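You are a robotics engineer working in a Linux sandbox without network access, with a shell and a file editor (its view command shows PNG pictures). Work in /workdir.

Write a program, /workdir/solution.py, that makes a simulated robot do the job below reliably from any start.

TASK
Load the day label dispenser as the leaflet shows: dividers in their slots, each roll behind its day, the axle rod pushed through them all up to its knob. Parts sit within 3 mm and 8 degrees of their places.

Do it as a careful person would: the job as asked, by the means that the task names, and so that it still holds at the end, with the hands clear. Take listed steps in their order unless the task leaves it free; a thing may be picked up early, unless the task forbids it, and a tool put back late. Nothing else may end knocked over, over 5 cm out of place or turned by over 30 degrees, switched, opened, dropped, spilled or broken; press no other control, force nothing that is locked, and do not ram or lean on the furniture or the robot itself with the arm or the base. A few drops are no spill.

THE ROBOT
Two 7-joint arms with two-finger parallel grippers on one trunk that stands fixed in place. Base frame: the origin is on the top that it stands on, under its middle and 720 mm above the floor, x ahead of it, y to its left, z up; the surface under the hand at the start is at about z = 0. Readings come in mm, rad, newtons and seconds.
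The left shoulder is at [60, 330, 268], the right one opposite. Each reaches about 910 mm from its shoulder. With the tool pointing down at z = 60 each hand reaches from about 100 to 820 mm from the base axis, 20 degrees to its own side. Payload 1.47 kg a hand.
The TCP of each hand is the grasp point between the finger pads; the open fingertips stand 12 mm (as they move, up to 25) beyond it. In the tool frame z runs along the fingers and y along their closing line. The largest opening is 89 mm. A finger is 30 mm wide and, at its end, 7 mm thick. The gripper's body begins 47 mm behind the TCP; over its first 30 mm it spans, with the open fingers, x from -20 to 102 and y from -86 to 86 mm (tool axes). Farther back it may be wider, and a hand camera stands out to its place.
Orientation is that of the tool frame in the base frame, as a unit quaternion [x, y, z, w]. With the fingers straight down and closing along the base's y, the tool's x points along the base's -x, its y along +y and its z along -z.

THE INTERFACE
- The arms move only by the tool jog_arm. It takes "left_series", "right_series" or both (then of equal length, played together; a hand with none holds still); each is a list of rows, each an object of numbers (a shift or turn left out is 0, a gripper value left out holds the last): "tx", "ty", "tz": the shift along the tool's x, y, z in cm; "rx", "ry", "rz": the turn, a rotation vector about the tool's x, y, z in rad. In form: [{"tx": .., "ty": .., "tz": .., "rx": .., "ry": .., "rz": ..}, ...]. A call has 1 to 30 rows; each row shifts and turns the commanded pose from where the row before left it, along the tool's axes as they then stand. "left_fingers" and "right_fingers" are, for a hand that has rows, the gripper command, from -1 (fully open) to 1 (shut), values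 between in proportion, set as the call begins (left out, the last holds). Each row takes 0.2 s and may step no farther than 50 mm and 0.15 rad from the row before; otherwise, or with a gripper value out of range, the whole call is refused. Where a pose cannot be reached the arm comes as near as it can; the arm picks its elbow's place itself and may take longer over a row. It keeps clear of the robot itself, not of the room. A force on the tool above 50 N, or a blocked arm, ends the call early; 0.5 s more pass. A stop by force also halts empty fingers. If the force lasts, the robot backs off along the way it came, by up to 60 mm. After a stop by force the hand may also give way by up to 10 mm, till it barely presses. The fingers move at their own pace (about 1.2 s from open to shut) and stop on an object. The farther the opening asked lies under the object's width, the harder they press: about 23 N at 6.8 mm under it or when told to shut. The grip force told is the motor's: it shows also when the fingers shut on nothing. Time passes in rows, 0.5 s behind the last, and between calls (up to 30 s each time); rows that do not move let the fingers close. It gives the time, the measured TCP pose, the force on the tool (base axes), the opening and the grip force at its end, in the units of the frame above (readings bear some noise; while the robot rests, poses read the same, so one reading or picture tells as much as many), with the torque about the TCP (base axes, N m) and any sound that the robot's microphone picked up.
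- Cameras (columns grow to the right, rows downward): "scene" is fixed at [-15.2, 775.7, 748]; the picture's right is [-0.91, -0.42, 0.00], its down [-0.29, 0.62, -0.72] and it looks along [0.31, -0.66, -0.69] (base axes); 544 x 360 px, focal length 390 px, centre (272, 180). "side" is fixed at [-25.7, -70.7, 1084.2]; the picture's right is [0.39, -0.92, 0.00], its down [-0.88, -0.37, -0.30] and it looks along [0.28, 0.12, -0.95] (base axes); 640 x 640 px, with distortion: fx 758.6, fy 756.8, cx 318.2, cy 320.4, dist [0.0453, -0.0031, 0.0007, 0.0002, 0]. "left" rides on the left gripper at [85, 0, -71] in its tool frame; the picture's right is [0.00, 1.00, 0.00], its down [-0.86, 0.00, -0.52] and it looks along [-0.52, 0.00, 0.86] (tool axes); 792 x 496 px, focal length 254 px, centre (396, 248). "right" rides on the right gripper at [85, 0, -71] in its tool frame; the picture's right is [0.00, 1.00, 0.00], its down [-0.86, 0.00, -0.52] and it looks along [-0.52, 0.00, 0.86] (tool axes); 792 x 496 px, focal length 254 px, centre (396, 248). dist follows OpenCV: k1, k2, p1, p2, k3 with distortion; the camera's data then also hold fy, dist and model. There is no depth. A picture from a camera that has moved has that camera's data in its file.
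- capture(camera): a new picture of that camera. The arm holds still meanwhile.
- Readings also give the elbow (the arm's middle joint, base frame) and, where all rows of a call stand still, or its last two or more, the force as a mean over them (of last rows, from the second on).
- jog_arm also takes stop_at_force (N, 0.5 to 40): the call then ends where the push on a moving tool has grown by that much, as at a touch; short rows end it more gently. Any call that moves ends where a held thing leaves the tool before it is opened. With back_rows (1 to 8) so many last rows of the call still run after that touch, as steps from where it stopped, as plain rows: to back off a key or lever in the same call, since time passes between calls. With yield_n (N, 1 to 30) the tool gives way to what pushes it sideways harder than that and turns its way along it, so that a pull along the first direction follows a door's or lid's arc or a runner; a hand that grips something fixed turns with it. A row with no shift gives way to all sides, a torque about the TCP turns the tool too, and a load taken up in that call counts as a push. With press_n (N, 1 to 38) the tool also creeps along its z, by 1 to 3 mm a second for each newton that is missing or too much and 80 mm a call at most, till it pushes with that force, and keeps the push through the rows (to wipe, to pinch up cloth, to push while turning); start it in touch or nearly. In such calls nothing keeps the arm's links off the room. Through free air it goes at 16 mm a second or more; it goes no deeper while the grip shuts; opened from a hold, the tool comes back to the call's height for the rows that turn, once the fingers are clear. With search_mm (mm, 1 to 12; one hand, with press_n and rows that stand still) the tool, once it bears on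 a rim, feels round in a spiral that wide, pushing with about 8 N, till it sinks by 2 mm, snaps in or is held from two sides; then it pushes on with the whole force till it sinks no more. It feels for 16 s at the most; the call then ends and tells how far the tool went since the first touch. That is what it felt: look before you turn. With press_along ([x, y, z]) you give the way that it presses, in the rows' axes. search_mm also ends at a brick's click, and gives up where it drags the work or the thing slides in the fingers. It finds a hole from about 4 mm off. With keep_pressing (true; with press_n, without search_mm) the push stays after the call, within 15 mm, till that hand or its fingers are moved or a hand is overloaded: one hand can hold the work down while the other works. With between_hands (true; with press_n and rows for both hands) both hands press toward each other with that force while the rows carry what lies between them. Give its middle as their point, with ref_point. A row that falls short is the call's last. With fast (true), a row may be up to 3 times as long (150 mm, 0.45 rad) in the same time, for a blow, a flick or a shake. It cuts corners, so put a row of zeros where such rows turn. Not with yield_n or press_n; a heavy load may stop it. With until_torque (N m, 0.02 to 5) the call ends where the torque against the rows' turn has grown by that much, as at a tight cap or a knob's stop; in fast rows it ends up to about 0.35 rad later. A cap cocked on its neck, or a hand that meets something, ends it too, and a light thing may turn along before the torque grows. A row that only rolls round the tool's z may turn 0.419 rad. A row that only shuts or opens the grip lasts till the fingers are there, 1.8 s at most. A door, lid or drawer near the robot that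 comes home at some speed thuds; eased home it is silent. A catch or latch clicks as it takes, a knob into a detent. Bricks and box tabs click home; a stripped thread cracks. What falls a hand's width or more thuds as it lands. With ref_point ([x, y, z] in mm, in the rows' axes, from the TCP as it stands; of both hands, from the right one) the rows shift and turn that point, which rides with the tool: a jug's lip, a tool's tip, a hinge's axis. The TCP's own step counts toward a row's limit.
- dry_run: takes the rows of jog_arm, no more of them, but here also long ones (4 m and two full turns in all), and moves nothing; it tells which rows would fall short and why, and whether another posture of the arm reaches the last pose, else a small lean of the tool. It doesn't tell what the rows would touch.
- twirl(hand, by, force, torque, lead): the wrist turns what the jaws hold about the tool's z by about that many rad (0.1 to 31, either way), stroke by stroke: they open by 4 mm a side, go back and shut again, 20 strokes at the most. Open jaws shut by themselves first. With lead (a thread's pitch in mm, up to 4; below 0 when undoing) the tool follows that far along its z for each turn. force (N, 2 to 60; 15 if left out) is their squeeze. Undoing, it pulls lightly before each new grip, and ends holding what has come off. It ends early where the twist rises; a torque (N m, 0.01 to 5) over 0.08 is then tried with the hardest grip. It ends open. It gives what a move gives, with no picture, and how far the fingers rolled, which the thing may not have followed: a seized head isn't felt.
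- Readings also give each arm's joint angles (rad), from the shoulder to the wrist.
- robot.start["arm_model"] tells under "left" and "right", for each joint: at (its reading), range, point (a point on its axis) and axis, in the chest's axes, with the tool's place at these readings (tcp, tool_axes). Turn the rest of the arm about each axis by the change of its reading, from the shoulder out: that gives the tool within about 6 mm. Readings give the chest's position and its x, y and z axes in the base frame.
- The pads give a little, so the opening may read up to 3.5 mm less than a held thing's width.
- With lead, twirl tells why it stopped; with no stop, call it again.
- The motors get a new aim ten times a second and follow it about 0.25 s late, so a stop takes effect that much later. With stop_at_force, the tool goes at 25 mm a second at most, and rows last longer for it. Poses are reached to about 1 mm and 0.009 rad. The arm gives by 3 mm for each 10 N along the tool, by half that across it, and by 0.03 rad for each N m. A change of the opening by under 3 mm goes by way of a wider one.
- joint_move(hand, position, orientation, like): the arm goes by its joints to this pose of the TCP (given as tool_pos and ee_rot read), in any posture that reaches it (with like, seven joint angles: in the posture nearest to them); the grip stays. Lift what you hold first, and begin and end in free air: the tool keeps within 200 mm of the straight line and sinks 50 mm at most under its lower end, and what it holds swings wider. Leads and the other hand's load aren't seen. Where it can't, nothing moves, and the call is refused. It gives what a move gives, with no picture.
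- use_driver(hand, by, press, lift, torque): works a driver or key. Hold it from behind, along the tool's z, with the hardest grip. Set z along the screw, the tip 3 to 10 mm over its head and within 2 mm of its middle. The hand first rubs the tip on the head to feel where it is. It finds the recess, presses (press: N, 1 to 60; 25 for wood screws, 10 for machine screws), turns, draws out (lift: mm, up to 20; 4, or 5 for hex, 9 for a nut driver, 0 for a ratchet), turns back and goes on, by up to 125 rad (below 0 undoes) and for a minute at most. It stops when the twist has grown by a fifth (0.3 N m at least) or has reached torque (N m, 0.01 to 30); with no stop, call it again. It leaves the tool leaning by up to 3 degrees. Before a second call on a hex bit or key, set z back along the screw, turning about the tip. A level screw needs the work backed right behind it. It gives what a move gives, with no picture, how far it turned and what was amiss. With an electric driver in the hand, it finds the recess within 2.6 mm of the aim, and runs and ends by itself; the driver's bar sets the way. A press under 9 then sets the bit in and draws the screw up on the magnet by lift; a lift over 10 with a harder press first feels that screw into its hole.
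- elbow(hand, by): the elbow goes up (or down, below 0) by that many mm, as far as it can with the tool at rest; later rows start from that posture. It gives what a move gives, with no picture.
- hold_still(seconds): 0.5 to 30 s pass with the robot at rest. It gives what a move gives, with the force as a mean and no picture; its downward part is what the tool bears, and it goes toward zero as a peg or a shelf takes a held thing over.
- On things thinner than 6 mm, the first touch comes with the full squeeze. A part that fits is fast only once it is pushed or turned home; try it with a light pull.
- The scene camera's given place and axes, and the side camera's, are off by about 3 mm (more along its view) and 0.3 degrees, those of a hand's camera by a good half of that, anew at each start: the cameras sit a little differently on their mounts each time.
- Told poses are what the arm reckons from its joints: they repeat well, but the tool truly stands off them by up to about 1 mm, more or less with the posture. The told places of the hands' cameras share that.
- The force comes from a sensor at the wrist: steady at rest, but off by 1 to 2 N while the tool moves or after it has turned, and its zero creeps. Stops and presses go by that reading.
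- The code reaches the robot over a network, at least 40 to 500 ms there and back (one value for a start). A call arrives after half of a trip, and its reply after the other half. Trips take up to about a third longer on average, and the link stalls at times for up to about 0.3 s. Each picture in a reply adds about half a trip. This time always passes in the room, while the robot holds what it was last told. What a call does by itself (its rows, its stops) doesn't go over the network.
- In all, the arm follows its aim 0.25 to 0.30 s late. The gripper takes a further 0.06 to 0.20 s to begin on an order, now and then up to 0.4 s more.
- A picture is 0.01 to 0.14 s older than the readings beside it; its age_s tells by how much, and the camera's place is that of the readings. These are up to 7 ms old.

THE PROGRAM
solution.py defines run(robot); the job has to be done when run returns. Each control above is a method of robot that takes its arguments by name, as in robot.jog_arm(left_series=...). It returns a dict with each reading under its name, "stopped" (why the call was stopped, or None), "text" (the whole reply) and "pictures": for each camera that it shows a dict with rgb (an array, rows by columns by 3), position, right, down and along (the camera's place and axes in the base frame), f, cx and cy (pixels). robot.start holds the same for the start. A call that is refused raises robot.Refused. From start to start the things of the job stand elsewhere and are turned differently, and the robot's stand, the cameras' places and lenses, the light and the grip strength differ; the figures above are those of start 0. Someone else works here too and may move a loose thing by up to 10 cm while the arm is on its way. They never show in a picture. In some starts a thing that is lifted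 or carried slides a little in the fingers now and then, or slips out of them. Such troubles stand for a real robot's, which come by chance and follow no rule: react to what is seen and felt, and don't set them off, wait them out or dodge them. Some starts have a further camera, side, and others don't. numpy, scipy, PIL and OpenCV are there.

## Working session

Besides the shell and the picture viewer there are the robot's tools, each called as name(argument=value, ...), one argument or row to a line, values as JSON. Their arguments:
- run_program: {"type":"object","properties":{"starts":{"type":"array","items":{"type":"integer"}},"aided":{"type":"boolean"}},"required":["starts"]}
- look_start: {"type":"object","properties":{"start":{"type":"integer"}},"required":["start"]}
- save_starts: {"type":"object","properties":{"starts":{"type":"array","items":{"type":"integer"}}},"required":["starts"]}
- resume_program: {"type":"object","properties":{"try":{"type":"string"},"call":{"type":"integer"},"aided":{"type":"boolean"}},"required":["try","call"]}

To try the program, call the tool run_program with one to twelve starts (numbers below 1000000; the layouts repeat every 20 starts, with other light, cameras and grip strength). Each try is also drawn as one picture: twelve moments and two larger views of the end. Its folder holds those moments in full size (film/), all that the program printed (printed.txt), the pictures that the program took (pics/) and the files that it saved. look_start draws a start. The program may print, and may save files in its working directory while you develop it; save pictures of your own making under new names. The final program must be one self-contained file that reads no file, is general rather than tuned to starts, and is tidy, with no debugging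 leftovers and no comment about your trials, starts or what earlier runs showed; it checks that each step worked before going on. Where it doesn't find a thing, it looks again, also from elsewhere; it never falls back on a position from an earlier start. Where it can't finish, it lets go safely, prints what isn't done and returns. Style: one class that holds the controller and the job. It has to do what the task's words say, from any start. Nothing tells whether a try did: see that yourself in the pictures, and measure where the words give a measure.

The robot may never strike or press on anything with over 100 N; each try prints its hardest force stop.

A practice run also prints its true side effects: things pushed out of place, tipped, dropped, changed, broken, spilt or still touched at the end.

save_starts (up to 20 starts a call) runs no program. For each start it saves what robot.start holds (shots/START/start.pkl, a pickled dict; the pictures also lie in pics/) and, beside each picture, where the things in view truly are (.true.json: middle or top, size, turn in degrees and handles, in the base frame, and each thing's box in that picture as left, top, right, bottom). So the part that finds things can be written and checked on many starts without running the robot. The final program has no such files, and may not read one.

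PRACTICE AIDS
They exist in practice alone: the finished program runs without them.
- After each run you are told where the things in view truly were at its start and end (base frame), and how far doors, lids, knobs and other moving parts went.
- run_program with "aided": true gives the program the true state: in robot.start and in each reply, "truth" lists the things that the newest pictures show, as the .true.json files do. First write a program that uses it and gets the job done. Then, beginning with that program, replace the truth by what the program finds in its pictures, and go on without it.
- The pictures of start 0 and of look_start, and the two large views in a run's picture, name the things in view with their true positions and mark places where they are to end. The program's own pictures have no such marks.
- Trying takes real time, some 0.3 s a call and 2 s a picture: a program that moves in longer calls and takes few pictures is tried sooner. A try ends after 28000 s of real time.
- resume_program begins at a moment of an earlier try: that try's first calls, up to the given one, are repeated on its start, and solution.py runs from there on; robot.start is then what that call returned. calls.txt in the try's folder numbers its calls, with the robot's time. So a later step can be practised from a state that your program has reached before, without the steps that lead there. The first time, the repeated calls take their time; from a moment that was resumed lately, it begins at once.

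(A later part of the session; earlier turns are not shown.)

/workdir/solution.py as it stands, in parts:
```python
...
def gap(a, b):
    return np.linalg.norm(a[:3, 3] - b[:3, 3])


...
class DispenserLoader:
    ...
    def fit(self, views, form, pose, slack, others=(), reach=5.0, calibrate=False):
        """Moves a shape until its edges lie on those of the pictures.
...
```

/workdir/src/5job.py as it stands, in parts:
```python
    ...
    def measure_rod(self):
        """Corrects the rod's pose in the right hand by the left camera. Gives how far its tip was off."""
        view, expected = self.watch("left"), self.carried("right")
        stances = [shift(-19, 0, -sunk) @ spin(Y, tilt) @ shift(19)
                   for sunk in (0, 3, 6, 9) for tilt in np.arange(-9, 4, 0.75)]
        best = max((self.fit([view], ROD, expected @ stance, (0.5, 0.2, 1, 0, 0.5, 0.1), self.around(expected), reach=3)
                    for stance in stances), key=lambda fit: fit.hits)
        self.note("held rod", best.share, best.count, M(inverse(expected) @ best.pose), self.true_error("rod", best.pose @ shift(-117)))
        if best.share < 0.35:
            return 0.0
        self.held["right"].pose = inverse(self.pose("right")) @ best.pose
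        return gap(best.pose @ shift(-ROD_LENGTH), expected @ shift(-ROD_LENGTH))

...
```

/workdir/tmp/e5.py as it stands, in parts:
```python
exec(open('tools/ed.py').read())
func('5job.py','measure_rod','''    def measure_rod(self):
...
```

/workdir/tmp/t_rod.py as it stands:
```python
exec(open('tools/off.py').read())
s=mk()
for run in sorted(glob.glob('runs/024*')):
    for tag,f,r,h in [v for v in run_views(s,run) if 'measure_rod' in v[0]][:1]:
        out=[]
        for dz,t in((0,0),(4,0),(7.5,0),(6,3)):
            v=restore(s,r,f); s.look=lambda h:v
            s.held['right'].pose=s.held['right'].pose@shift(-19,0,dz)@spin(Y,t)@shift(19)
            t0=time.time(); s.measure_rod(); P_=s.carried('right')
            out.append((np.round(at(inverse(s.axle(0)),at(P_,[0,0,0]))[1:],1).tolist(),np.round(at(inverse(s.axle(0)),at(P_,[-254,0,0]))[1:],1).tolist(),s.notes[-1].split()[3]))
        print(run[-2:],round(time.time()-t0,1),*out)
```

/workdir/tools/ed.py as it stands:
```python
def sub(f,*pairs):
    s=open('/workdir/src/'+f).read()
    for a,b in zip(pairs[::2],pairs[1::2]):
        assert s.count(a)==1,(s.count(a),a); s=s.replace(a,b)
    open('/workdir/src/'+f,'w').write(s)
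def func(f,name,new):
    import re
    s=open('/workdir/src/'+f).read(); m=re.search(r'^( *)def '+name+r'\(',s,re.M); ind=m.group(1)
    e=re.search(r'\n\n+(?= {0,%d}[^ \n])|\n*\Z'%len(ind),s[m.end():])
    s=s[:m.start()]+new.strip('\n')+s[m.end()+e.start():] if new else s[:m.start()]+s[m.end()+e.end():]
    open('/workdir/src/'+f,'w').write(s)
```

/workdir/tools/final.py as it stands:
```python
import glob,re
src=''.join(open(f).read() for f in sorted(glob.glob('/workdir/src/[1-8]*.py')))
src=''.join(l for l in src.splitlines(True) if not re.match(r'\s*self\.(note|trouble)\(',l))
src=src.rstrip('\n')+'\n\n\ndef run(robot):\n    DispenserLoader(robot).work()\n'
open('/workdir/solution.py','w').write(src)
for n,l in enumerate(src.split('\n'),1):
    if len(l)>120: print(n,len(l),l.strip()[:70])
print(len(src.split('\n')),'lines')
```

```bash
cd /workdir; python3 - <<'E'
exec(open('tools/ed.py').read())
sub('5job.py','for stance in stances), key=lambda fit: fit.hits)','for stance in stances), key=lambda fit: fit.hits * (1 - 0.015 * gap(fit.pose, expected)))')
E
python3 tmp/t_rod.py | cut -c1-170; python3 tools/final.py; python3 -c "import solution"; cp solution.py old/final_v1.py; grep -nE "note|trouble|true|open\(" solution.py
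```

```text
67 0.5 ([-0.5, -1.5], [0.5, -0.4], '0.72') ([-0.5, -1.4], [0.5, -0.3], '0.74') ([-0.5, -1.4], [0.6, -0.0], '0.72') ([-0.5, -1.5], [0.5, -0.4], '0.73')
68 0.5 ([0.3, 1.6], [-1.1, 0.6], '0.77') ([0.4, 2.0], [-1.1, 0.4], '0.81') ([0.4, 2.0], [-1.2, 0.4], '0.81') ([0.3, 1.6], [-1.1, 0.6], '0.77')
69 0.5 ([-1.5, -0.8], [-0.3, 0.1], '0.78') ([-1.5, -0.6], [-0.3, 0.0], '0.76') ([-1.4, -0.4], [-0.3, -0.2], '0.76') ([-1.5, -0.8], [-0.3, 0.1], '0.78')
70 0.5 ([-0.3, -2.2], [0.2, 0.8], '0.74') ([-0.2, -1.9], [0.2, 0.7], '0.77') ([-0.2, -1.8], [0.1, 0.7], '0.74') ([-0.3, -2.2], [0.2, 0.8], '0.73')
71 0.5 ([0.5, -0.8], [0.6, -0.9], '0.77') ([0.5, -0.7], [0.6, -1.0], '0.78') ([0.5, -1.0], [0.7, -0.8], '0.78') ([0.3, -1.5], [0.8, -0.6], '0.76')
72 0.5 ([-1.2, -2.1], [-0.2, -1.7], '0.69') ([-1.0, -1.6], [-0.4, -2.2], '0.72') ([-1.1, -2.1], [-0.2, -1.9], '0.69') ([-1.2, -2.3], [-0.2, -1.9], '0.73')
73 0.5 ([0.9, 0.6], [-0.8, -0.8], '0.56') ([1.0, 0.8], [-0.9, -0.9], '0.56') ([3.6, 8.0], [2.1, 7.0], '0.56') ([3.3, 7.0], [2.4, 7.9], '0.64')
74 0.5 ([-0.7, 1.6], [-0.7, 0.6], '0.6') ([-0.8, 1.5], [-0.6, 1.1], '0.7') ([-0.5, 2.3], [-1.0, -0.1], '0.6') ([-0.7, 1.4], [-0.6, 0.9], '0.62')
75 0.5 ([-0.2, 1.1], [0.9, 1.0], '0.84') ([-0.2, 1.3], [0.9, 0.9], '0.84') ([-0.1, 1.4], [0.9, 0.8], '0.85') ([-0.2, 1.2], [1.0, 0.9], '0.83')
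76 0.5 ([-1.9, 0.7], [-0.2, -0.2], '0.58') ([-1.8, 1.0], [-0.3, -0.4], '0.59') ([-1.6, 1.5], [-0.7, -1.4], '0.58') ([-1.8, 1.0], [-0.4, -0.6], '0.62')
1185 lines
```

run_program(
  starts=[100,101,102,103,104,105,106,117,118,119],
)

```text
start 100: the program ran to its end; ended at 775 s after 471 calls; force stops 0; side effects: none; picture: runs/025_start100/film.png
truly, at the start (base frame, mm): label dispenser middle [240.0, 161.0, 40.0], turned 164.0 degrees; monday label roll middle [323.0, 429.0, 35.0], turned 5.0 degrees; tuesday label roll middle [225.0, 361.0, 35.0], turned 5.0 degrees; wednesday label roll middle [334.0, 313.0, 35.0], turned 5.0 degrees; thursday label roll middle [214.0, 476.0, 35.0], turned 5.0 degrees; friday label roll middle [328.0, 371.0, 35.0], turned 5.0 degrees; saturday label roll middle [230.0, 303.0, 35.0], turned 5.0 degrees; sunday label roll middle [219.0, 419.0, 35.0], turned 5.0 degrees; divider middle [256.0, -108.0, 38.0], turned -101.0 degrees; divider middle [249.0, -148.0, 38.0], turned -101.0 degrees; divider middle [242.0, -187.0, 38.0], turned -101.0 degrees; divider middle [234.0, -226.0, 38.0], turned -101.0 degrees; divider middle [227.0, -265.0, 38.0], turned -101.0 degrees; divider middle [219.0, -305.0, 38.0], turned -101.0 degrees; axle rod middle [332.0, -224.0, 28.0], turned 169.0 degrees; day label leaflet middle [551.0, 183.0, 133.0], turned -93.0 degrees
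truly, at the end (base frame, mm): label dispenser middle [235.0, 112.0, 40.0], turned -90.0 degrees; monday label roll middle [239.0, 212.0, 47.0], turned 0.0 degrees; tuesday label roll middle [240.0, 179.0, 47.0], turned -3.0 degrees; wednesday label roll middle [239.0, 146.0, 47.0], turned 0.0 degrees; thursday label roll middle [240.0, 111.0, 47.0], turned 0.0 degrees; friday label roll middle [241.0, 78.0, 47.0], turned 180.0 degrees; saturday label roll middle [241.0, 43.0, 47.0], turned 0.0 degrees; sunday label roll middle [240.0, 9.0, 47.0], turned 0.0 degrees; divider middle [240.0, 197.0, 50.0], turned -90.0 degrees; divider middle [240.0, 162.0, 50.0], turned -90.0 degrees; divider middle [240.0, 130.0, 49.0], turned -90.0 degrees; divider middle [240.0, 94.0, 50.0], turned -90.0 degrees; divider middle [240.0, 61.0, 50.0], turned -90.0 degrees; divider middle [240.0, 27.0, 50.0], turned -90.0 degrees; axle rod middle [240.0, 100.0, 46.0], turned 180.0 degrees; roll cradle middle [275.0, 395.0, 15.0], turned -85.0 degrees
Setback: the Friday roll slipped out of the left hand.
The dispenser is loaded.

start 101: the program ran to its end; ended at 670 s after 451 calls; force stops 0; side effects: none; picture: runs/025_start101/film.png
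truly, at the start (base frame, mm): label dispenser middle [223.0, 80.0, 40.0], turned -102.0 degrees; monday label roll middle [346.0, 380.0, 35.0], turned -6.0 degrees; tuesday label roll middle [236.0, 333.0, 35.0], turned -6.0 degrees; wednesday label roll middle [333.0, 264.0, 35.0], turned -6.0 degrees; thursday label roll middle [248.0, 448.0, 35.0], turned -6.0 degrees; friday label roll middle [340.0, 322.0, 35.0], turned -6.0 degrees; saturday label roll middle [230.0, 275.0, 35.0], turned -6.0 degrees; sunday label roll middle [242.0, 391.0, 35.0], turned -6.0 degrees; divider middle [223.0, -127.0, 38.0], turned -94.0 degrees; divider middle [220.0, -166.0, 38.0], turned -94.0 degrees; divider middle [217.0, -206.0, 38.0], turned -94.0 degrees; divider middle [214.0, -246.0, 38.0], turned -94.0 degrees; divider middle [212.0, -286.0, 38.0], turned -94.0 degrees; divider middle [209.0, -326.0, 38.0], turned -94.0 degrees; axle rod middle [311.0, -233.0, 28.0], turned 176.0 degrees; day label leaflet middle [553.0, 150.0, 133.0], turned -87.0 degrees
truly, at the end (base frame, mm): label dispenser middle [235.0, 81.0, 40.0], turned -90.0 degrees; monday label roll middle [239.0, 180.0, 47.0], turned 0.0 degrees; tuesday label roll middle [240.0, 147.0, 47.0], turned 2.0 degrees; wednesday label roll middle [239.0, 113.0, 47.0], turned 0.0 degrees; thursday label roll middle [239.0, 80.0, 47.0], turned 0.0 degrees; friday label roll middle [239.0, 46.0, 47.0], turned 1.0 degrees; saturday label roll middle [240.0, 14.0, 47.0], turned 0.0 degrees; sunday label roll middle [239.0, -21.0, 47.0], turned 0.0 degrees; divider middle [240.0, 165.0, 50.0], turned -90.0 degrees; divider middle [240.0, 132.0, 50.0], turned -90.0 degrees; divider middle [239.0, 97.0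, 50.0], turned -90.0 degrees; divider middle [240.0, 64.0, 50.0], turned -90.0 degrees; divider middle [239.0, 30.0, 50.0], turned -90.0 degrees; divider middle [239.0, -2.0, 50.0], turned -90.0 degrees; axle rod middle [240.0, 69.0, 46.0], turned 180.0 degrees; roll cradle middle [292.0, 356.0, 15.0], turned -96.0 degrees
The dispenser is loaded.

start 102: the program ran to its end; ended at 748 s after 422 calls; force stops 0; side effects: none; picture: runs/025_start102/film.png
truly, at the start (base frame, mm): label dispenser middle [217.0, 94.0, 40.0], turned -76.0 degrees; monday label roll middle [327.0, 414.0, 35.0], turned 0.0 degrees; tuesday label roll middle [223.0, 356.0, 35.0], turned 0.0 degrees; wednesday label roll middle [327.0, 298.0, 35.0], turned 0.0 degrees; thursday label roll middle [223.0, 472.0, 35.0], turned 0.0 degrees; friday label roll middle [327.0, 356.0, 35.0], turned 0.0 degrees; saturday label roll middle [223.0, 298.0, 35.0], turned 0.0 degrees; sunday label roll middle [223.0, 414.0, 35.0], turned 0.0 degrees; divider middle [263.0, -124.0, 38.0], turned -90.0 degrees; divider middle [263.0, -164.0, 38.0], turned -90.0 degrees; divider middle [263.0, -204.0, 38.0], turned -90.0 degrees; divider middle [263.0, -244.0, 38.0], turned -90.0 degrees; divider middle [263.0, -284.0, 38.0], turned -90.0 degrees; divider middle [263.0, -324.0, 38.0], turned -90.0 degrees; axle rod middle [359.0, -224.0, 28.0], turned 180.0 degrees; day label leaflet middle [540.0, 182.0, 133.0], turned -76.0 degrees
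truly, at the end (base frame, mm): label dispenser middle [235.0, 96.0, 40.0], turned -90.0 degrees; monday label roll middle [239.0, 198.0, 47.0], turned 0.0 degrees; tuesday label roll middle [241.0, 163.0, 47.0], turned 0.0 degrees; wednesday label roll middle [240.0, 130.0, 47.0], turned -1.0 degrees; thursday label roll middle [240.0, 96.0, 47.0], turned 0.0 degrees; friday label roll middle [240.0, 61.0, 47.0], turned -1.0 degrees; saturday label roll middle [241.0, 29.0, 47.0], turned 0.0 degrees; sunday label roll middle [242.0, -5.0, 47.0], turned 0.0 degrees; divider middle [240.0, 182.0, 50.0], turned -90.0 degrees; divider middle [241.0, 148.0, 50.0], turned -90.0 degrees; divider middle [240.0, 113.0, 50.0], turned -90.0 degrees; divider middle [241.0, 79.0, 50.0], turned -90.0 degrees; divider middle [240.0, 45.0, 50.0], turned -90.0 degrees; divider middle [240.0, 12.0, 50.0], turned -90.0 degrees; axle rod middle [241.0, 84.0, 46.0], turned -180.0 degrees; roll cradle middle [276.0, 385.0, 15.0], turned -90.0 degrees
The dispenser is loaded.

start 103: the program ran to its end; ended at 696 s after 495 calls; force stops 0; side effects: none; picture: runs/025_start103/film.png
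truly, at the start (base frame, mm): label dispenser middle [282.0, 141.0, 40.0], turned 58.0 degrees; monday label roll middle [319.0, 454.0, 35.0], turned 0.0 degrees; tuesday label roll middle [215.0, 396.0, 35.0], turned 0.0 degrees; wednesday label roll middle [319.0, 338.0, 35.0], turned 0.0 degrees; thursday label roll middle [215.0, 512.0, 35.0], turned 0.0 degrees; friday label roll middle [319.0, 396.0, 35.0], turned 0.0 degrees; saturday label roll middle [215.0, 338.0, 35.0], turned 0.0 degrees; sunday label roll middle [215.0, 454.0, 35.0], turned 0.0 degrees; divider middle [214.0, -60.0, 38.0], turned -89.0 degrees; divider middle [214.0, -100.0, 38.0], turned -89.0 degrees; divider middle [215.0, -140.0, 38.0], turned -89.0 degrees; divider middle [215.0, -180.0, 38.0], turned -89.0 degrees; divider middle [216.0, -220.0, 38.0], turned -89.0 degrees; divider middle [216.0, -260.0, 38.0], turned -89.0 degrees; axle rod middle [311.0, -159.0, 28.0], turned -179.0 degrees; day label leaflet middle [570.0, 234.0, 133.0], turned -82.0 degrees
truly, at the end (base frame, mm): label dispenser middle [235.0, 151.0, 40.0], turned -90.0 degrees; monday label roll middle [241.0, 252.0, 47.0], turned 180.0 degrees; tuesday label roll middle [239.0, 219.0, 47.0], turned 0.0 degrees; wednesday label roll middle [239.0, 184.0, 47.0], turned 0.0 degrees; thursday label roll middle [239.0, 150.0, 47.0], turned 0.0 degrees; friday label roll middle [239.0, 117.0, 47.0], turned 0.0 degrees; saturday label roll middle [241.0, 83.0, 47.0], turned 0.0 degrees; sunday label roll middle [239.0, 50.0, 47.0], turned 0.0 degrees; divider middle [240.0, 237.0, 50.0], turned -90.0 degrees; divider middle [240.0, 203.0, 50.0], turned -90.0 degrees; divider middle [240.0, 168.0, 50.0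], turned -90.0 degrees; divider middle [240.0, 135.0, 50.0], turned -90.0 degrees; divider middle [240.0, 100.0, 50.0], turned -90.0 degrees; divider middle [240.0, 67.0, 50.0], turned -90.0 degrees; axle rod middle [240.0, 139.0, 46.0], turned -180.0 degrees; roll cradle middle [268.0, 425.0, 15.0], turned -90.0 degrees
Setback: the Tuesday roll slipped out of the left hand.
The dispenser is loaded.

start 104: the program ran to its end; ended at 617 s after 440 calls; force stops 0; side effects: none; picture: runs/025_start104/film.png
truly, at the start (base frame, mm): label dispenser middle [232.0, 134.0, 40.0], turned 174.0 degrees; monday label roll middle [344.0, 398.0, 35.0], turned -4.0 degrees; tuesday label roll middle [236.0, 348.0, 35.0], turned -4.0 degrees; wednesday label roll middle [335.0, 282.0, 35.0], turned -4.0 degrees; thursday label roll middle [244.0, 463.0, 35.0], turned -4.0 degrees; friday label roll middle [339.0, 340.0, 35.0], turned -4.0 degrees; saturday label roll middle [232.0, 290.0, 35.0], turned -4.0 degrees; sunday label roll middle [240.0, 405.0, 35.0], turned -4.0 degrees; divider middle [240.0, -113.0, 38.0], turned -96.0 degrees; divider middle [236.0, -153.0, 38.0], turned -96.0 degrees; divider middle [232.0, -193.0, 38.0], turned -96.0 degrees; divider middle [229.0, -232.0, 38.0], turned -96.0 degrees; divider middle [225.0, -272.0, 38.0], turned -96.0 degrees; divider middle [221.0, -312.0, 38.0], turned -96.0 degrees; axle rod middle [326.0, -222.0, 28.0], turned 174.0 degrees; day label leaflet middle [537.0, 85.0, 133.0], turned -91.0 degrees
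truly, at the end (base frame, mm): label dispenser middle [235.0, 96.0, 40.0], turned -90.0 degrees; monday label roll middle [240.0, 196.0, 47.0], turned 0.0 degrees; tuesday label roll middle [241.0, 164.0, 47.0], turned 2.0 degrees; wednesday label roll middle [240.0, 129.0, 47.0], turned 2.0 degrees; thursday label roll middle [239.0, 96.0, 47.0], turned 0.0 degrees; friday label roll middle [241.0, 62.0, 47.0], turned -180.0 degrees; saturday label roll middle [241.0, 28.0, 47.0], turned -3.0 degrees; sunday label roll middle [241.0, -5.0, 47.0], turned 2.0 degrees; divider middle [241.0, 182.0, 50.0], turned -90.0 degrees; divider middle [241.0, 147.0, 50.0], turned -90.0 degrees; divider middle [241.0, 113.0, 50.0], turned -90.0 degrees; divider middle [240.0, 81.0, 50.0], turned -90.0 degrees; divider middle [240.0, 45.0, 50.0], turned -90.0 degrees; divider middle [240.0, 12.0, 50.0], turned -90.0 degrees; axle rod middle [241.0, 85.0, 46.0], turned -180.0 degrees; roll cradle middle [290.0, 373.0, 15.0], turned -94.0 degrees
The dispenser is loaded.

start 105: the program ran to its end; ended at 708 s after 419 calls; force stops 0; side effects: none; picture: runs/025_start105/film.png
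truly, at the start (base frame, mm): label dispenser middle [235.0, 118.0, 40.0], turned 141.0 degrees; monday label roll middle [320.0, 404.0, 35.0], turned -4.0 degrees; tuesday label roll middle [212.0, 354.0, 35.0], turned -4.0 degrees; wednesday label roll middle [311.0, 288.0, 35.0], turned -4.0 degrees; thursday label roll middle [220.0, 470.0, 35.0], turned -4.0 degrees; friday label roll middle [315.0, 346.0, 35.0], turned -4.0 degrees; saturday label roll middle [207.0, 296.0, 35.0], turned -4.0 degrees; sunday label roll middle [216.0, 412.0, 35.0], turned -4.0 degrees; divider middle [244.0, -118.0, 38.0], turned -96.0 degrees; divider middle [240.0, -158.0, 38.0], turned -96.0 degrees; divider middle [236.0, -198.0, 38.0], turned -96.0 degrees; divider middle [233.0, -238.0, 38.0], turned -96.0 degrees; divider middle [229.0, -277.0, 38.0], turned -96.0 degrees; divider middle [225.0, -317.0, 38.0], turned -96.0 degrees; axle rod middle [330.0, -227.0, 28.0], turned 174.0 degrees; day label leaflet middle [545.0, 182.0, 133.0], turned -93.0 degrees
truly, at the end (base frame, mm): label dispenser middle [235.0, 98.0, 40.0], turned -90.0 degrees; monday label roll middle [239.0, 199.0, 47.0], turned 3.0 degrees; tuesday label roll middle [240.0, 166.0, 47.0], turned -2.0 degrees; wednesday label roll middle [239.0, 132.0, 47.0], turned 0.0 degrees; thursday label roll middle [240.0, 98.0, 47.0], turned 0.0 degrees; friday label roll middle [239.0, 64.0, 47.0], turned 0.0 degrees; saturday label roll middle [239.0, 30.0, 47.0], turned 0.0 degrees; sunday label roll middle [241.0, -3.0, 47.0], turned 0.0 degrees; divider middle [240.0, 184.0, 50.0], turned -90.0 degrees; divider middle [240.0, 150.0, 50.0], turned -90.0 degrees; divider middle [239.0, 115.0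, 50.0], turned -90.0 degrees; divider middle [239.0, 81.0, 50.0], turned -90.0 degrees; divider middle [239.0, 47.0, 50.0], turned -90.0 degrees; divider middle [239.0, 13.0, 50.0], turned -90.0 degrees; axle rod middle [239.0, 86.0, 46.0], turned -180.0 degrees; roll cradle middle [266.0, 379.0, 15.0], turned -94.0 degrees
The dispenser is loaded.

start 106: the program ran to its end; ended at 774 s after 499 calls; force stops 0; side effects: none; picture: runs/025_start106/film.png
truly, at the start (base frame, mm): label dispenser middle [239.0, 125.0, 40.0], turned 29.0 degrees; monday label roll middle [326.0, 435.0, 35.0], turned 1.0 degrees; tuesday label roll middle [224.0, 374.0, 35.0], turned 1.0 degrees; wednesday label roll middle [329.0, 319.0, 35.0], turned 1.0 degrees; thursday label roll middle [221.0, 490.0, 35.0], turned 1.0 degrees; friday label roll middle [328.0, 377.0, 35.0], turned 1.0 degrees; saturday label roll middle [225.0, 316.0, 35.0], turned 1.0 degrees; sunday label roll middle [222.0, 432.0, 35.0], turned 1.0 degrees; divider middle [250.0, -119.0, 38.0], turned -92.0 degrees; divider middle [249.0, -159.0, 38.0], turned -92.0 degrees; divider middle [247.0, -199.0, 38.0], turned -92.0 degrees; divider middle [246.0, -239.0, 38.0], turned -92.0 degrees; divider middle [244.0, -279.0, 38.0], turned -92.0 degrees; divider middle [243.0, -319.0, 38.0], turned -92.0 degrees; axle rod middle [342.0, -223.0, 28.0], turned 178.0 degrees; day label leaflet middle [585.0, 164.0, 133.0], turned -92.0 degrees
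truly, at the end (base frame, mm): label dispenser middle [234.0, 108.0, 40.0], turned -90.0 degrees; monday label roll middle [239.0, 209.0, 47.0], turned 0.0 degrees; tuesday label roll middle [239.0, 175.0, 47.0], turned 0.0 degrees; wednesday label roll middle [239.0, 141.0, 47.0], turned 2.0 degrees; thursday label roll middle [240.0, 107.0, 47.0], turned 0.0 degrees; friday label roll middle [239.0, 74.0, 47.0], turned 0.0 degrees; saturday label roll middle [240.0, 40.0, 47.0], turned -1.0 degrees; sunday label roll middle [239.0, 5.0, 47.0], turned 2.0 degrees; divider middle [239.0, 194.0, 50.0], turned -90.0 degrees; divider middle [239.0, 160.0, 50.0], turned -90.0 degrees; divider middle [239.0, 125.0, 50.0], turned -90.0 degrees; divider middle [239.0, 92.0, 50.0], turned -90.0 degrees; divider middle [239.0, 57.0, 50.0], turned -90.0 degrees; divider middle [239.0, 23.0, 50.0], turned -90.0 degrees; axle rod middle [240.0, 97.0, 46.0], turned 180.0 degrees; roll cradle middle [276.0, 405.0, 15.0], turned -89.0 degrees
The dispenser is loaded.

start 117: the program ran to its end; ended at 753 s after 501 calls; force stops 0; side effects: none; picture: runs/025_start117/film.png
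truly, at the start (base frame, mm): label dispenser middle [236.0, 109.0, 40.0], turned 175.0 degrees; monday label roll middle [316.0, 415.0, 35.0], turned 2.0 degrees; tuesday label roll middle [214.0, 354.0, 35.0], turned 2.0 degrees; wednesday label roll middle [319.0, 299.0, 35.0], turned 2.0 degrees; thursday label roll middle [210.0, 470.0, 35.0], turned 2.0 degrees; friday label roll middle [318.0, 357.0, 35.0], turned 2.0 degrees; saturday label roll middle [215.0, 296.0, 35.0], turned 2.0 degrees; sunday label roll middle [212.0, 412.0, 35.0], turned 2.0 degrees; divider middle [209.0, -107.0, 38.0], turned -81.0 degrees; divider middle [215.0, -147.0, 38.0], turned -81.0 degrees; divider middle [222.0, -186.0, 38.0], turned -81.0 degrees; divider middle [228.0, -226.0, 38.0], turned -81.0 degrees; divider middle [234.0, -265.0, 38.0], turned -81.0 degrees; divider middle [241.0, -305.0, 38.0], turned -81.0 degrees; axle rod middle [319.0, -191.0, 28.0], turned -171.0 degrees; day label leaflet middle [528.0, 185.0, 133.0], turned -95.0 degrees
truly, at the end (base frame, mm): label dispenser middle [234.0, 115.0, 40.0], turned -90.0 degrees; monday label roll middle [239.0, 215.0, 47.0], turned 0.0 degrees; tuesday label roll middle [240.0, 182.0, 47.0], turned -1.0 degrees; wednesday label roll middle [239.0, 147.0, 47.0], turned 0.0 degrees; thursday label roll middle [240.0, 114.0, 47.0], turned -1.0 degrees; friday label roll middle [238.0, 79.0, 47.0], turned -1.0 degrees; saturday label roll middle [240.0, 47.0, 47.0], turned 0.0 degrees; sunday label roll middle [239.0, 13.0, 47.0], turned 0.0 degrees; divider middle [240.0, 200.0, 50.0], turned -91.0 degrees; divider middle [239.0, 167.0, 50.0], turned -90.0 degrees; divider middle [239.0, 131.0,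 50.0], turned -90.0 degrees; divider middle [239.0, 97.0, 50.0], turned -90.0 degrees; divider middle [239.0, 63.0, 50.0], turned -90.0 degrees; divider middle [238.0, 30.0, 50.0], turned -90.0 degrees; axle rod middle [240.0, 103.0, 46.0], turned 180.0 degrees; roll cradle middle [265.0, 384.0, 15.0], turned -88.0 degrees
Setback: the Tuesday roll does not go into its bay.
The dispenser is loaded.

start 118: the program ran to its end; ended at 579 s after 416 calls; force stops 0; side effects: none; picture: runs/025_start118/film.png
truly, at the start (base frame, mm): label dispenser middle [321.0, 105.0, 40.0], turned -80.0 degrees; monday label roll middle [328.0, 430.0, 35.0], turned -6.0 degrees; tuesday label roll middle [219.0, 382.0, 35.0], turned -6.0 degrees; wednesday label roll middle [317.0, 314.0, 35.0], turned -6.0 degrees; thursday label roll middle [230.0, 498.0, 35.0], turned -6.0 degrees; friday label roll middle [323.0, 372.0, 35.0], turned -6.0 degrees; saturday label roll middle [214.0, 324.0, 35.0], turned -6.0 degrees; sunday label roll middle [225.0, 440.0, 35.0], turned -6.0 degrees; divider middle [249.0, -114.0, 38.0], turned -100.0 degrees; divider middle [242.0, -153.0, 38.0], turned -100.0 degrees; divider middle [235.0, -193.0, 38.0], turned -100.0 degrees; divider middle [228.0, -232.0, 38.0], turned -100.0 degrees; divider middle [221.0, -271.0, 38.0], turned -100.0 degrees; divider middle [214.0, -311.0, 38.0], turned -100.0 degrees; axle rod middle [325.0, -229.0, 28.0], turned 170.0 degrees; day label leaflet middle [552.0, 196.0, 133.0], turned -104.0 degrees
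truly, at the end (base frame, mm): label dispenser middle [235.0, 114.0, 40.0], turned -90.0 degrees; monday label roll middle [240.0, 215.0, 47.0], turned 178.0 degrees; tuesday label roll middle [241.0, 181.0, 47.0], turned 0.0 degrees; wednesday label roll middle [240.0, 147.0, 47.0], turned 4.0 degrees; thursday label roll middle [240.0, 113.0, 47.0], turned 0.0 degrees; friday label roll middle [240.0, 80.0, 47.0], turned -2.0 degrees; saturday label roll middle [241.0, 46.0, 47.0], turned 2.0 degrees; sunday label roll middle [241.0, 12.0, 47.0], turned 0.0 degrees; divider middle [240.0, 199.0, 50.0], turned -90.0 degrees; divider middle [240.0, 166.0, 50.0], turned -90.0 degrees; divider middle [241.0, 131.0, 50.0], turned -90.0 degrees; divider middle [241.0, 97.0, 50.0], turned -90.0 degrees; divider middle [241.0, 63.0, 50.0], turned -90.0 degrees; divider middle [241.0, 29.0, 50.0], turned -90.0 degrees; axle rod middle [241.0, 102.0, 46.0], turned -180.0 degrees; roll cradle middle [274.0, 406.0, 15.0], turned -96.0 degrees
The dispenser is loaded.

start 119: the program ran to its end; ended at 593 s after 433 calls; force stops 0; side effects: none; picture: runs/025_start119/film.png
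truly, at the start (base frame, mm): label dispenser middle [251.0, 148.0, 40.0], turned -109.0 degrees; monday label roll middle [352.0, 485.0, 35.0], turned -1.0 degrees; tuesday label roll middle [247.0, 429.0, 35.0], turned -1.0 degrees; wednesday label roll middle [350.0, 369.0, 35.0], turned -1.0 degrees; thursday label roll middle [249.0, 545.0, 35.0], turned -1.0 degrees; friday label roll middle [351.0, 427.0, 35.0], turned -1.0 degrees; saturday label roll middle [246.0, 371.0, 35.0], turned -1.0 degrees; sunday label roll middle [248.0, 487.0, 35.0], turned -1.0 degrees; divider middle [268.0, -75.0, 38.0], turned -91.0 degrees; divider middle [267.0, -115.0, 38.0], turned -91.0 degrees; divider middle [267.0, -155.0, 38.0], turned -91.0 degrees; divider middle [266.0, -195.0, 38.0], turned -91.0 degrees; divider middle [265.0, -235.0, 38.0], turned -91.0 degrees; divider middle [265.0, -275.0, 38.0], turned -91.0 degrees; axle rod middle [362.0, -177.0, 28.0], turned 179.0 degrees; day label leaflet middle [579.0, 190.0, 133.0], turned -91.0 degrees
truly, at the end (base frame, mm): label dispenser middle [234.0, 157.0, 40.0], turned -90.0 degrees; monday label roll middle [240.0, 258.0, 47.0], turned -180.0 degrees; tuesday label roll middle [238.0, 224.0, 47.0], turned 0.0 degrees; wednesday label roll middle [238.0, 190.0, 47.0], turned 0.0 degrees; thursday label roll middle [240.0, 157.0, 47.0], turned 0.0 degrees; friday label roll middle [239.0, 123.0, 47.0], turned 4.0 degrees; saturday label roll middle [239.0, 90.0, 47.0], turned 0.0 degrees; sunday label roll middle [238.0, 54.0, 47.0], turned 0.0 degrees; divider middle [240.0, 242.0, 50.0], turned -90.0 degrees; divider middle [240.0, 207.0, 50.0], turned -90.0 degrees; divider middle [240.0,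 173.0, 50.0], turned -90.0 degrees; divider middle [239.0, 139.0, 50.0], turned -90.0 degrees; divider middle [239.0, 105.0, 50.0], turned -90.0 degrees; divider middle [239.0, 71.0, 50.0], turned -90.0 degrees; axle rod middle [240.0, 145.0, 46.0], turned -180.0 degrees; roll cradle middle [300.0, 457.0, 15.0], turned -91.0 degrees
The dispenser is loaded.
```

```bash
cd /workdir; cat > tmp/m.py <<'E'
import numpy as np
D={100:((235,112),[(239,212),(240,179),(239,146),(240,111),(241,78),(241,43),(240,9)],[(240,197),(240,162),(240,130),(240,94),(240,61),(240,27)],100),
101:((235,81),[(239,180),(240,147),(239,113),(239,80),(239,46),(240,14),(239,-21)],[(240,165),(240,132),(239,97),(240,64),(239,30),(239,-2)],69),
102:((235,96),[(239,198),(241,163),(240,130),(240,96),(240,61),(241,29),(242,-5)],[(240,182),(241,148),(240,113),(241,79),(240,45),(240,12)],84),
103:((235,151),[(241,252),(239,219),(239,184),(239,150),(239,117),(241,83),(239,50)],[(240,237),(240,203),(240,168),(240,135),(240,100),(240,67)],139),
104:((235,96),[(240,196),(241,164),(240,129),(239,96),(241,62),(241,28),(241,-5)],[(241,182),(241,147),(241,113),(240,81),(240,45),(240,12)],85),
105:((235,98),[(239,199),(240,166),(239,132),(240,98),(239,64),(239,30),(241,-3)],[(240,184),(240,150),(239,115),(239,81),(239,47),(239,13)],86),
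106:((234,108),[(239,209),(239,175),(239,141),(240,107),(239,74),(240,40),(239,5)],[(239,194),(239,160),(239,125),(239,92),(239,57),(239,23)],97),
117:((234,115),[(239,215),(240,182),(239,147),(240,114),(238,79),(240,47),(239,13)],[(240,200),(239,167),(239,131),(239,97),(239,63),(238,30)],103),
118:((235,114),[(240,215),(241,181),(240,147),(240,113),(240,80),(241,46),(241,12)],[(240,199),(240,166),(241,131),(241,97),(241,63),(241,29)],102),
119:((234,157),[(240,258),(238,224),(238,190),(240,157),(239,123),(239,90),(238,54)],[(240,242),(240,207),(240,173),(239,139),(239,105),(239,71)],145)}
A=[]
for k,(d,R,V,rod) in D.items():
    r=np.array(R)-[(d[0]+5,d[1]-(i-3)*33.8) for i in range(7)]; v=np.array(V)-[(d[0]+5,d[1]-(i-2.5)*33.8) for i in range(6)]
    print(k,np.linalg.norm(r,axis=1).max().round(1),np.linalg.norm(v,axis=1).max().round(1),d[1]-rod); A.append(np.r_[r[:,1],v[:,1]])
print(np.mean(A,0).round(1))
E
python3 tmp/m.py; head -3 runs/025_start117/calls.txt | cut -c1-250; grep -n -i "stop" runs/025_start117/calls.txt | grep -v "stop_at_force" | head -5 | cut -c1-200; python3 - <<'E'
import cv2,glob,numpy as np
ims=[]
for run in sorted(glob.glob('/workdir/runs/025*')):
    F=sorted(glob.glob(run+'/pics/*left.png'),key=lambda f:int(f.split('/')[-1].split('_')[0]))
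    i=cv2.imread(F[-4])[130:300,170:650]; i=cv2.resize(i,None,fx=1.5,fy=1.5,interpolation=cv2.INTER_CUBIC); cv2.putText(i,run[-3:],(5,25),0,0.8,(0,0,255),2); ims.append(i)
cv2.imwrite('/workdir/tmp/a.png',np.vstack([np.hstack(ims[k:k+2]) for k in range(0,10,2)]))
E
```

```text
100 1.7 1.1 12
101 2.6 1.8 12
102 2.0 1.6 12
103 1.4 1.5 12
104 1.4 1.9 11
105 1.1 1.5 12
106 1.6 1.5 11
117 2.4 1.3 12
118 1.2 1.3 12
119 1.9 1.5 12
[-0.8 -0.4 -0.7 -0.6 -0.6 -0.2 -0.5  0.9  0.7 -0.1  0.  -0.5 -0.1]
1 2.6 s jog_arm
2 4.1 s jog_arm
3 7.4 s joint_move
```

View /workdir/tmp/a.png

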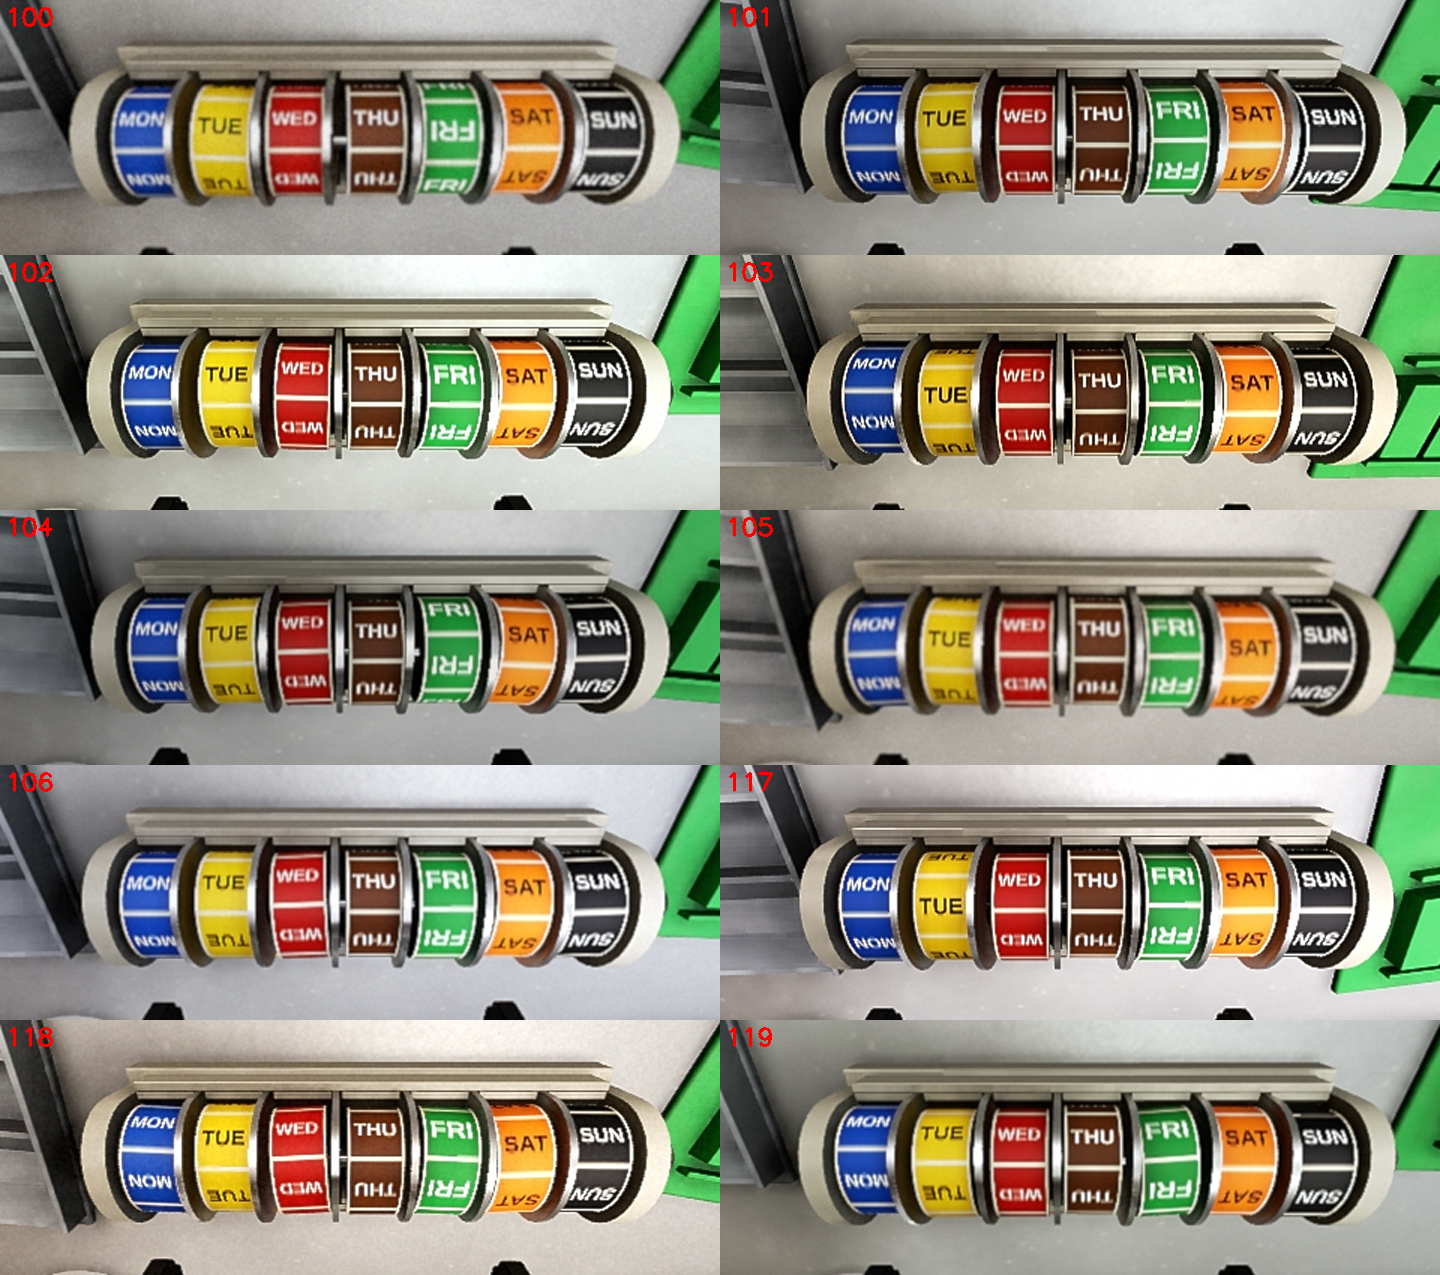

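```bash
cd /workdir && cmp solution.py old/final_v1.py && echo same && wc -l solution.py && python3 -m py_compile solution.py && echo compiles && grep -nE "^class |^def |^import |^from " solution.py && grep -nE "open\(|truth|pickle|imwrite|\.save\(|np\.load" solution.py; ls -dt */ | head
```

```text
same
1184 solution.py
compiles
7:from contextlib import suppress
8:from functools import partial
9:from types import SimpleNamespace
11:import cv2
12:import numpy as np
13:from scipy.spatial import ConvexHull
14:from scipy.spatial.transform import Rotation
29:def wrap(angle, period=360.0):
33:def shift(x=0.0, y=0.0, z=0.0):
39:def spin(axis, angle):
45:def nudge(step):
50:def inverse(pose):
54:def at(pose, points):
58:def yaw_of(pose):
62:def gap(a, b):
66:def tool(point, heading=0.0, lean=0.0):
71:def finger_reach(opening):
76:def tint(colours):
82:def line(a, b, count, dark=(0, 0, 0)):
89:def arc(x, z, radius, start, end, count, white=False):
95:def prism(profile, x0, x1):
99:def block(x0, x1, y0, y1, z0, z1):
103:def round_profile(z, radius, end=360):
107:def shape(edges, solids, barrels=()):
113:def assembly(things):
120:def dispenser_shape():
143:def divider_shape():
152:def roll_shape():
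161:def rod_shape(length):
168:def rack_shape():
181:def finger_shape(opening):
197:class DispenserLoader:
1183:def run(robot):
__pycache__/
tmp/
runs/
old/
tools/
src/
shots/
pics/
start0/
```

View /workdir/tmp/a.png

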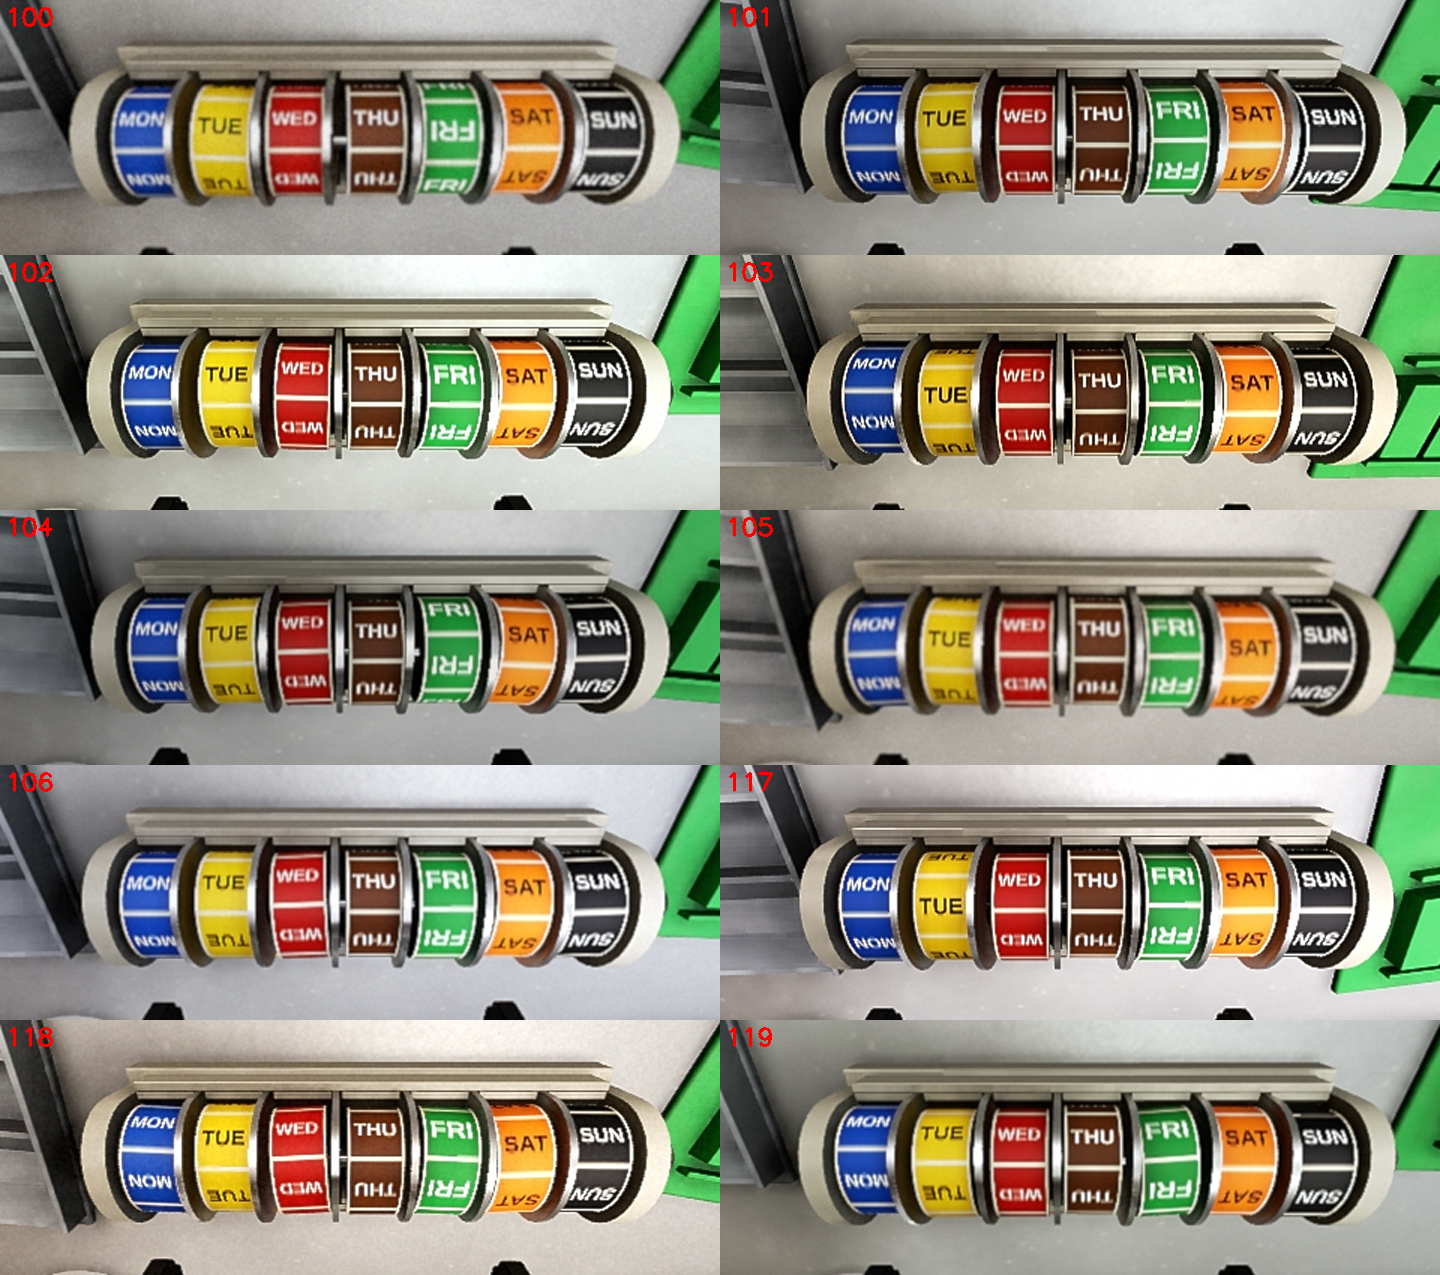

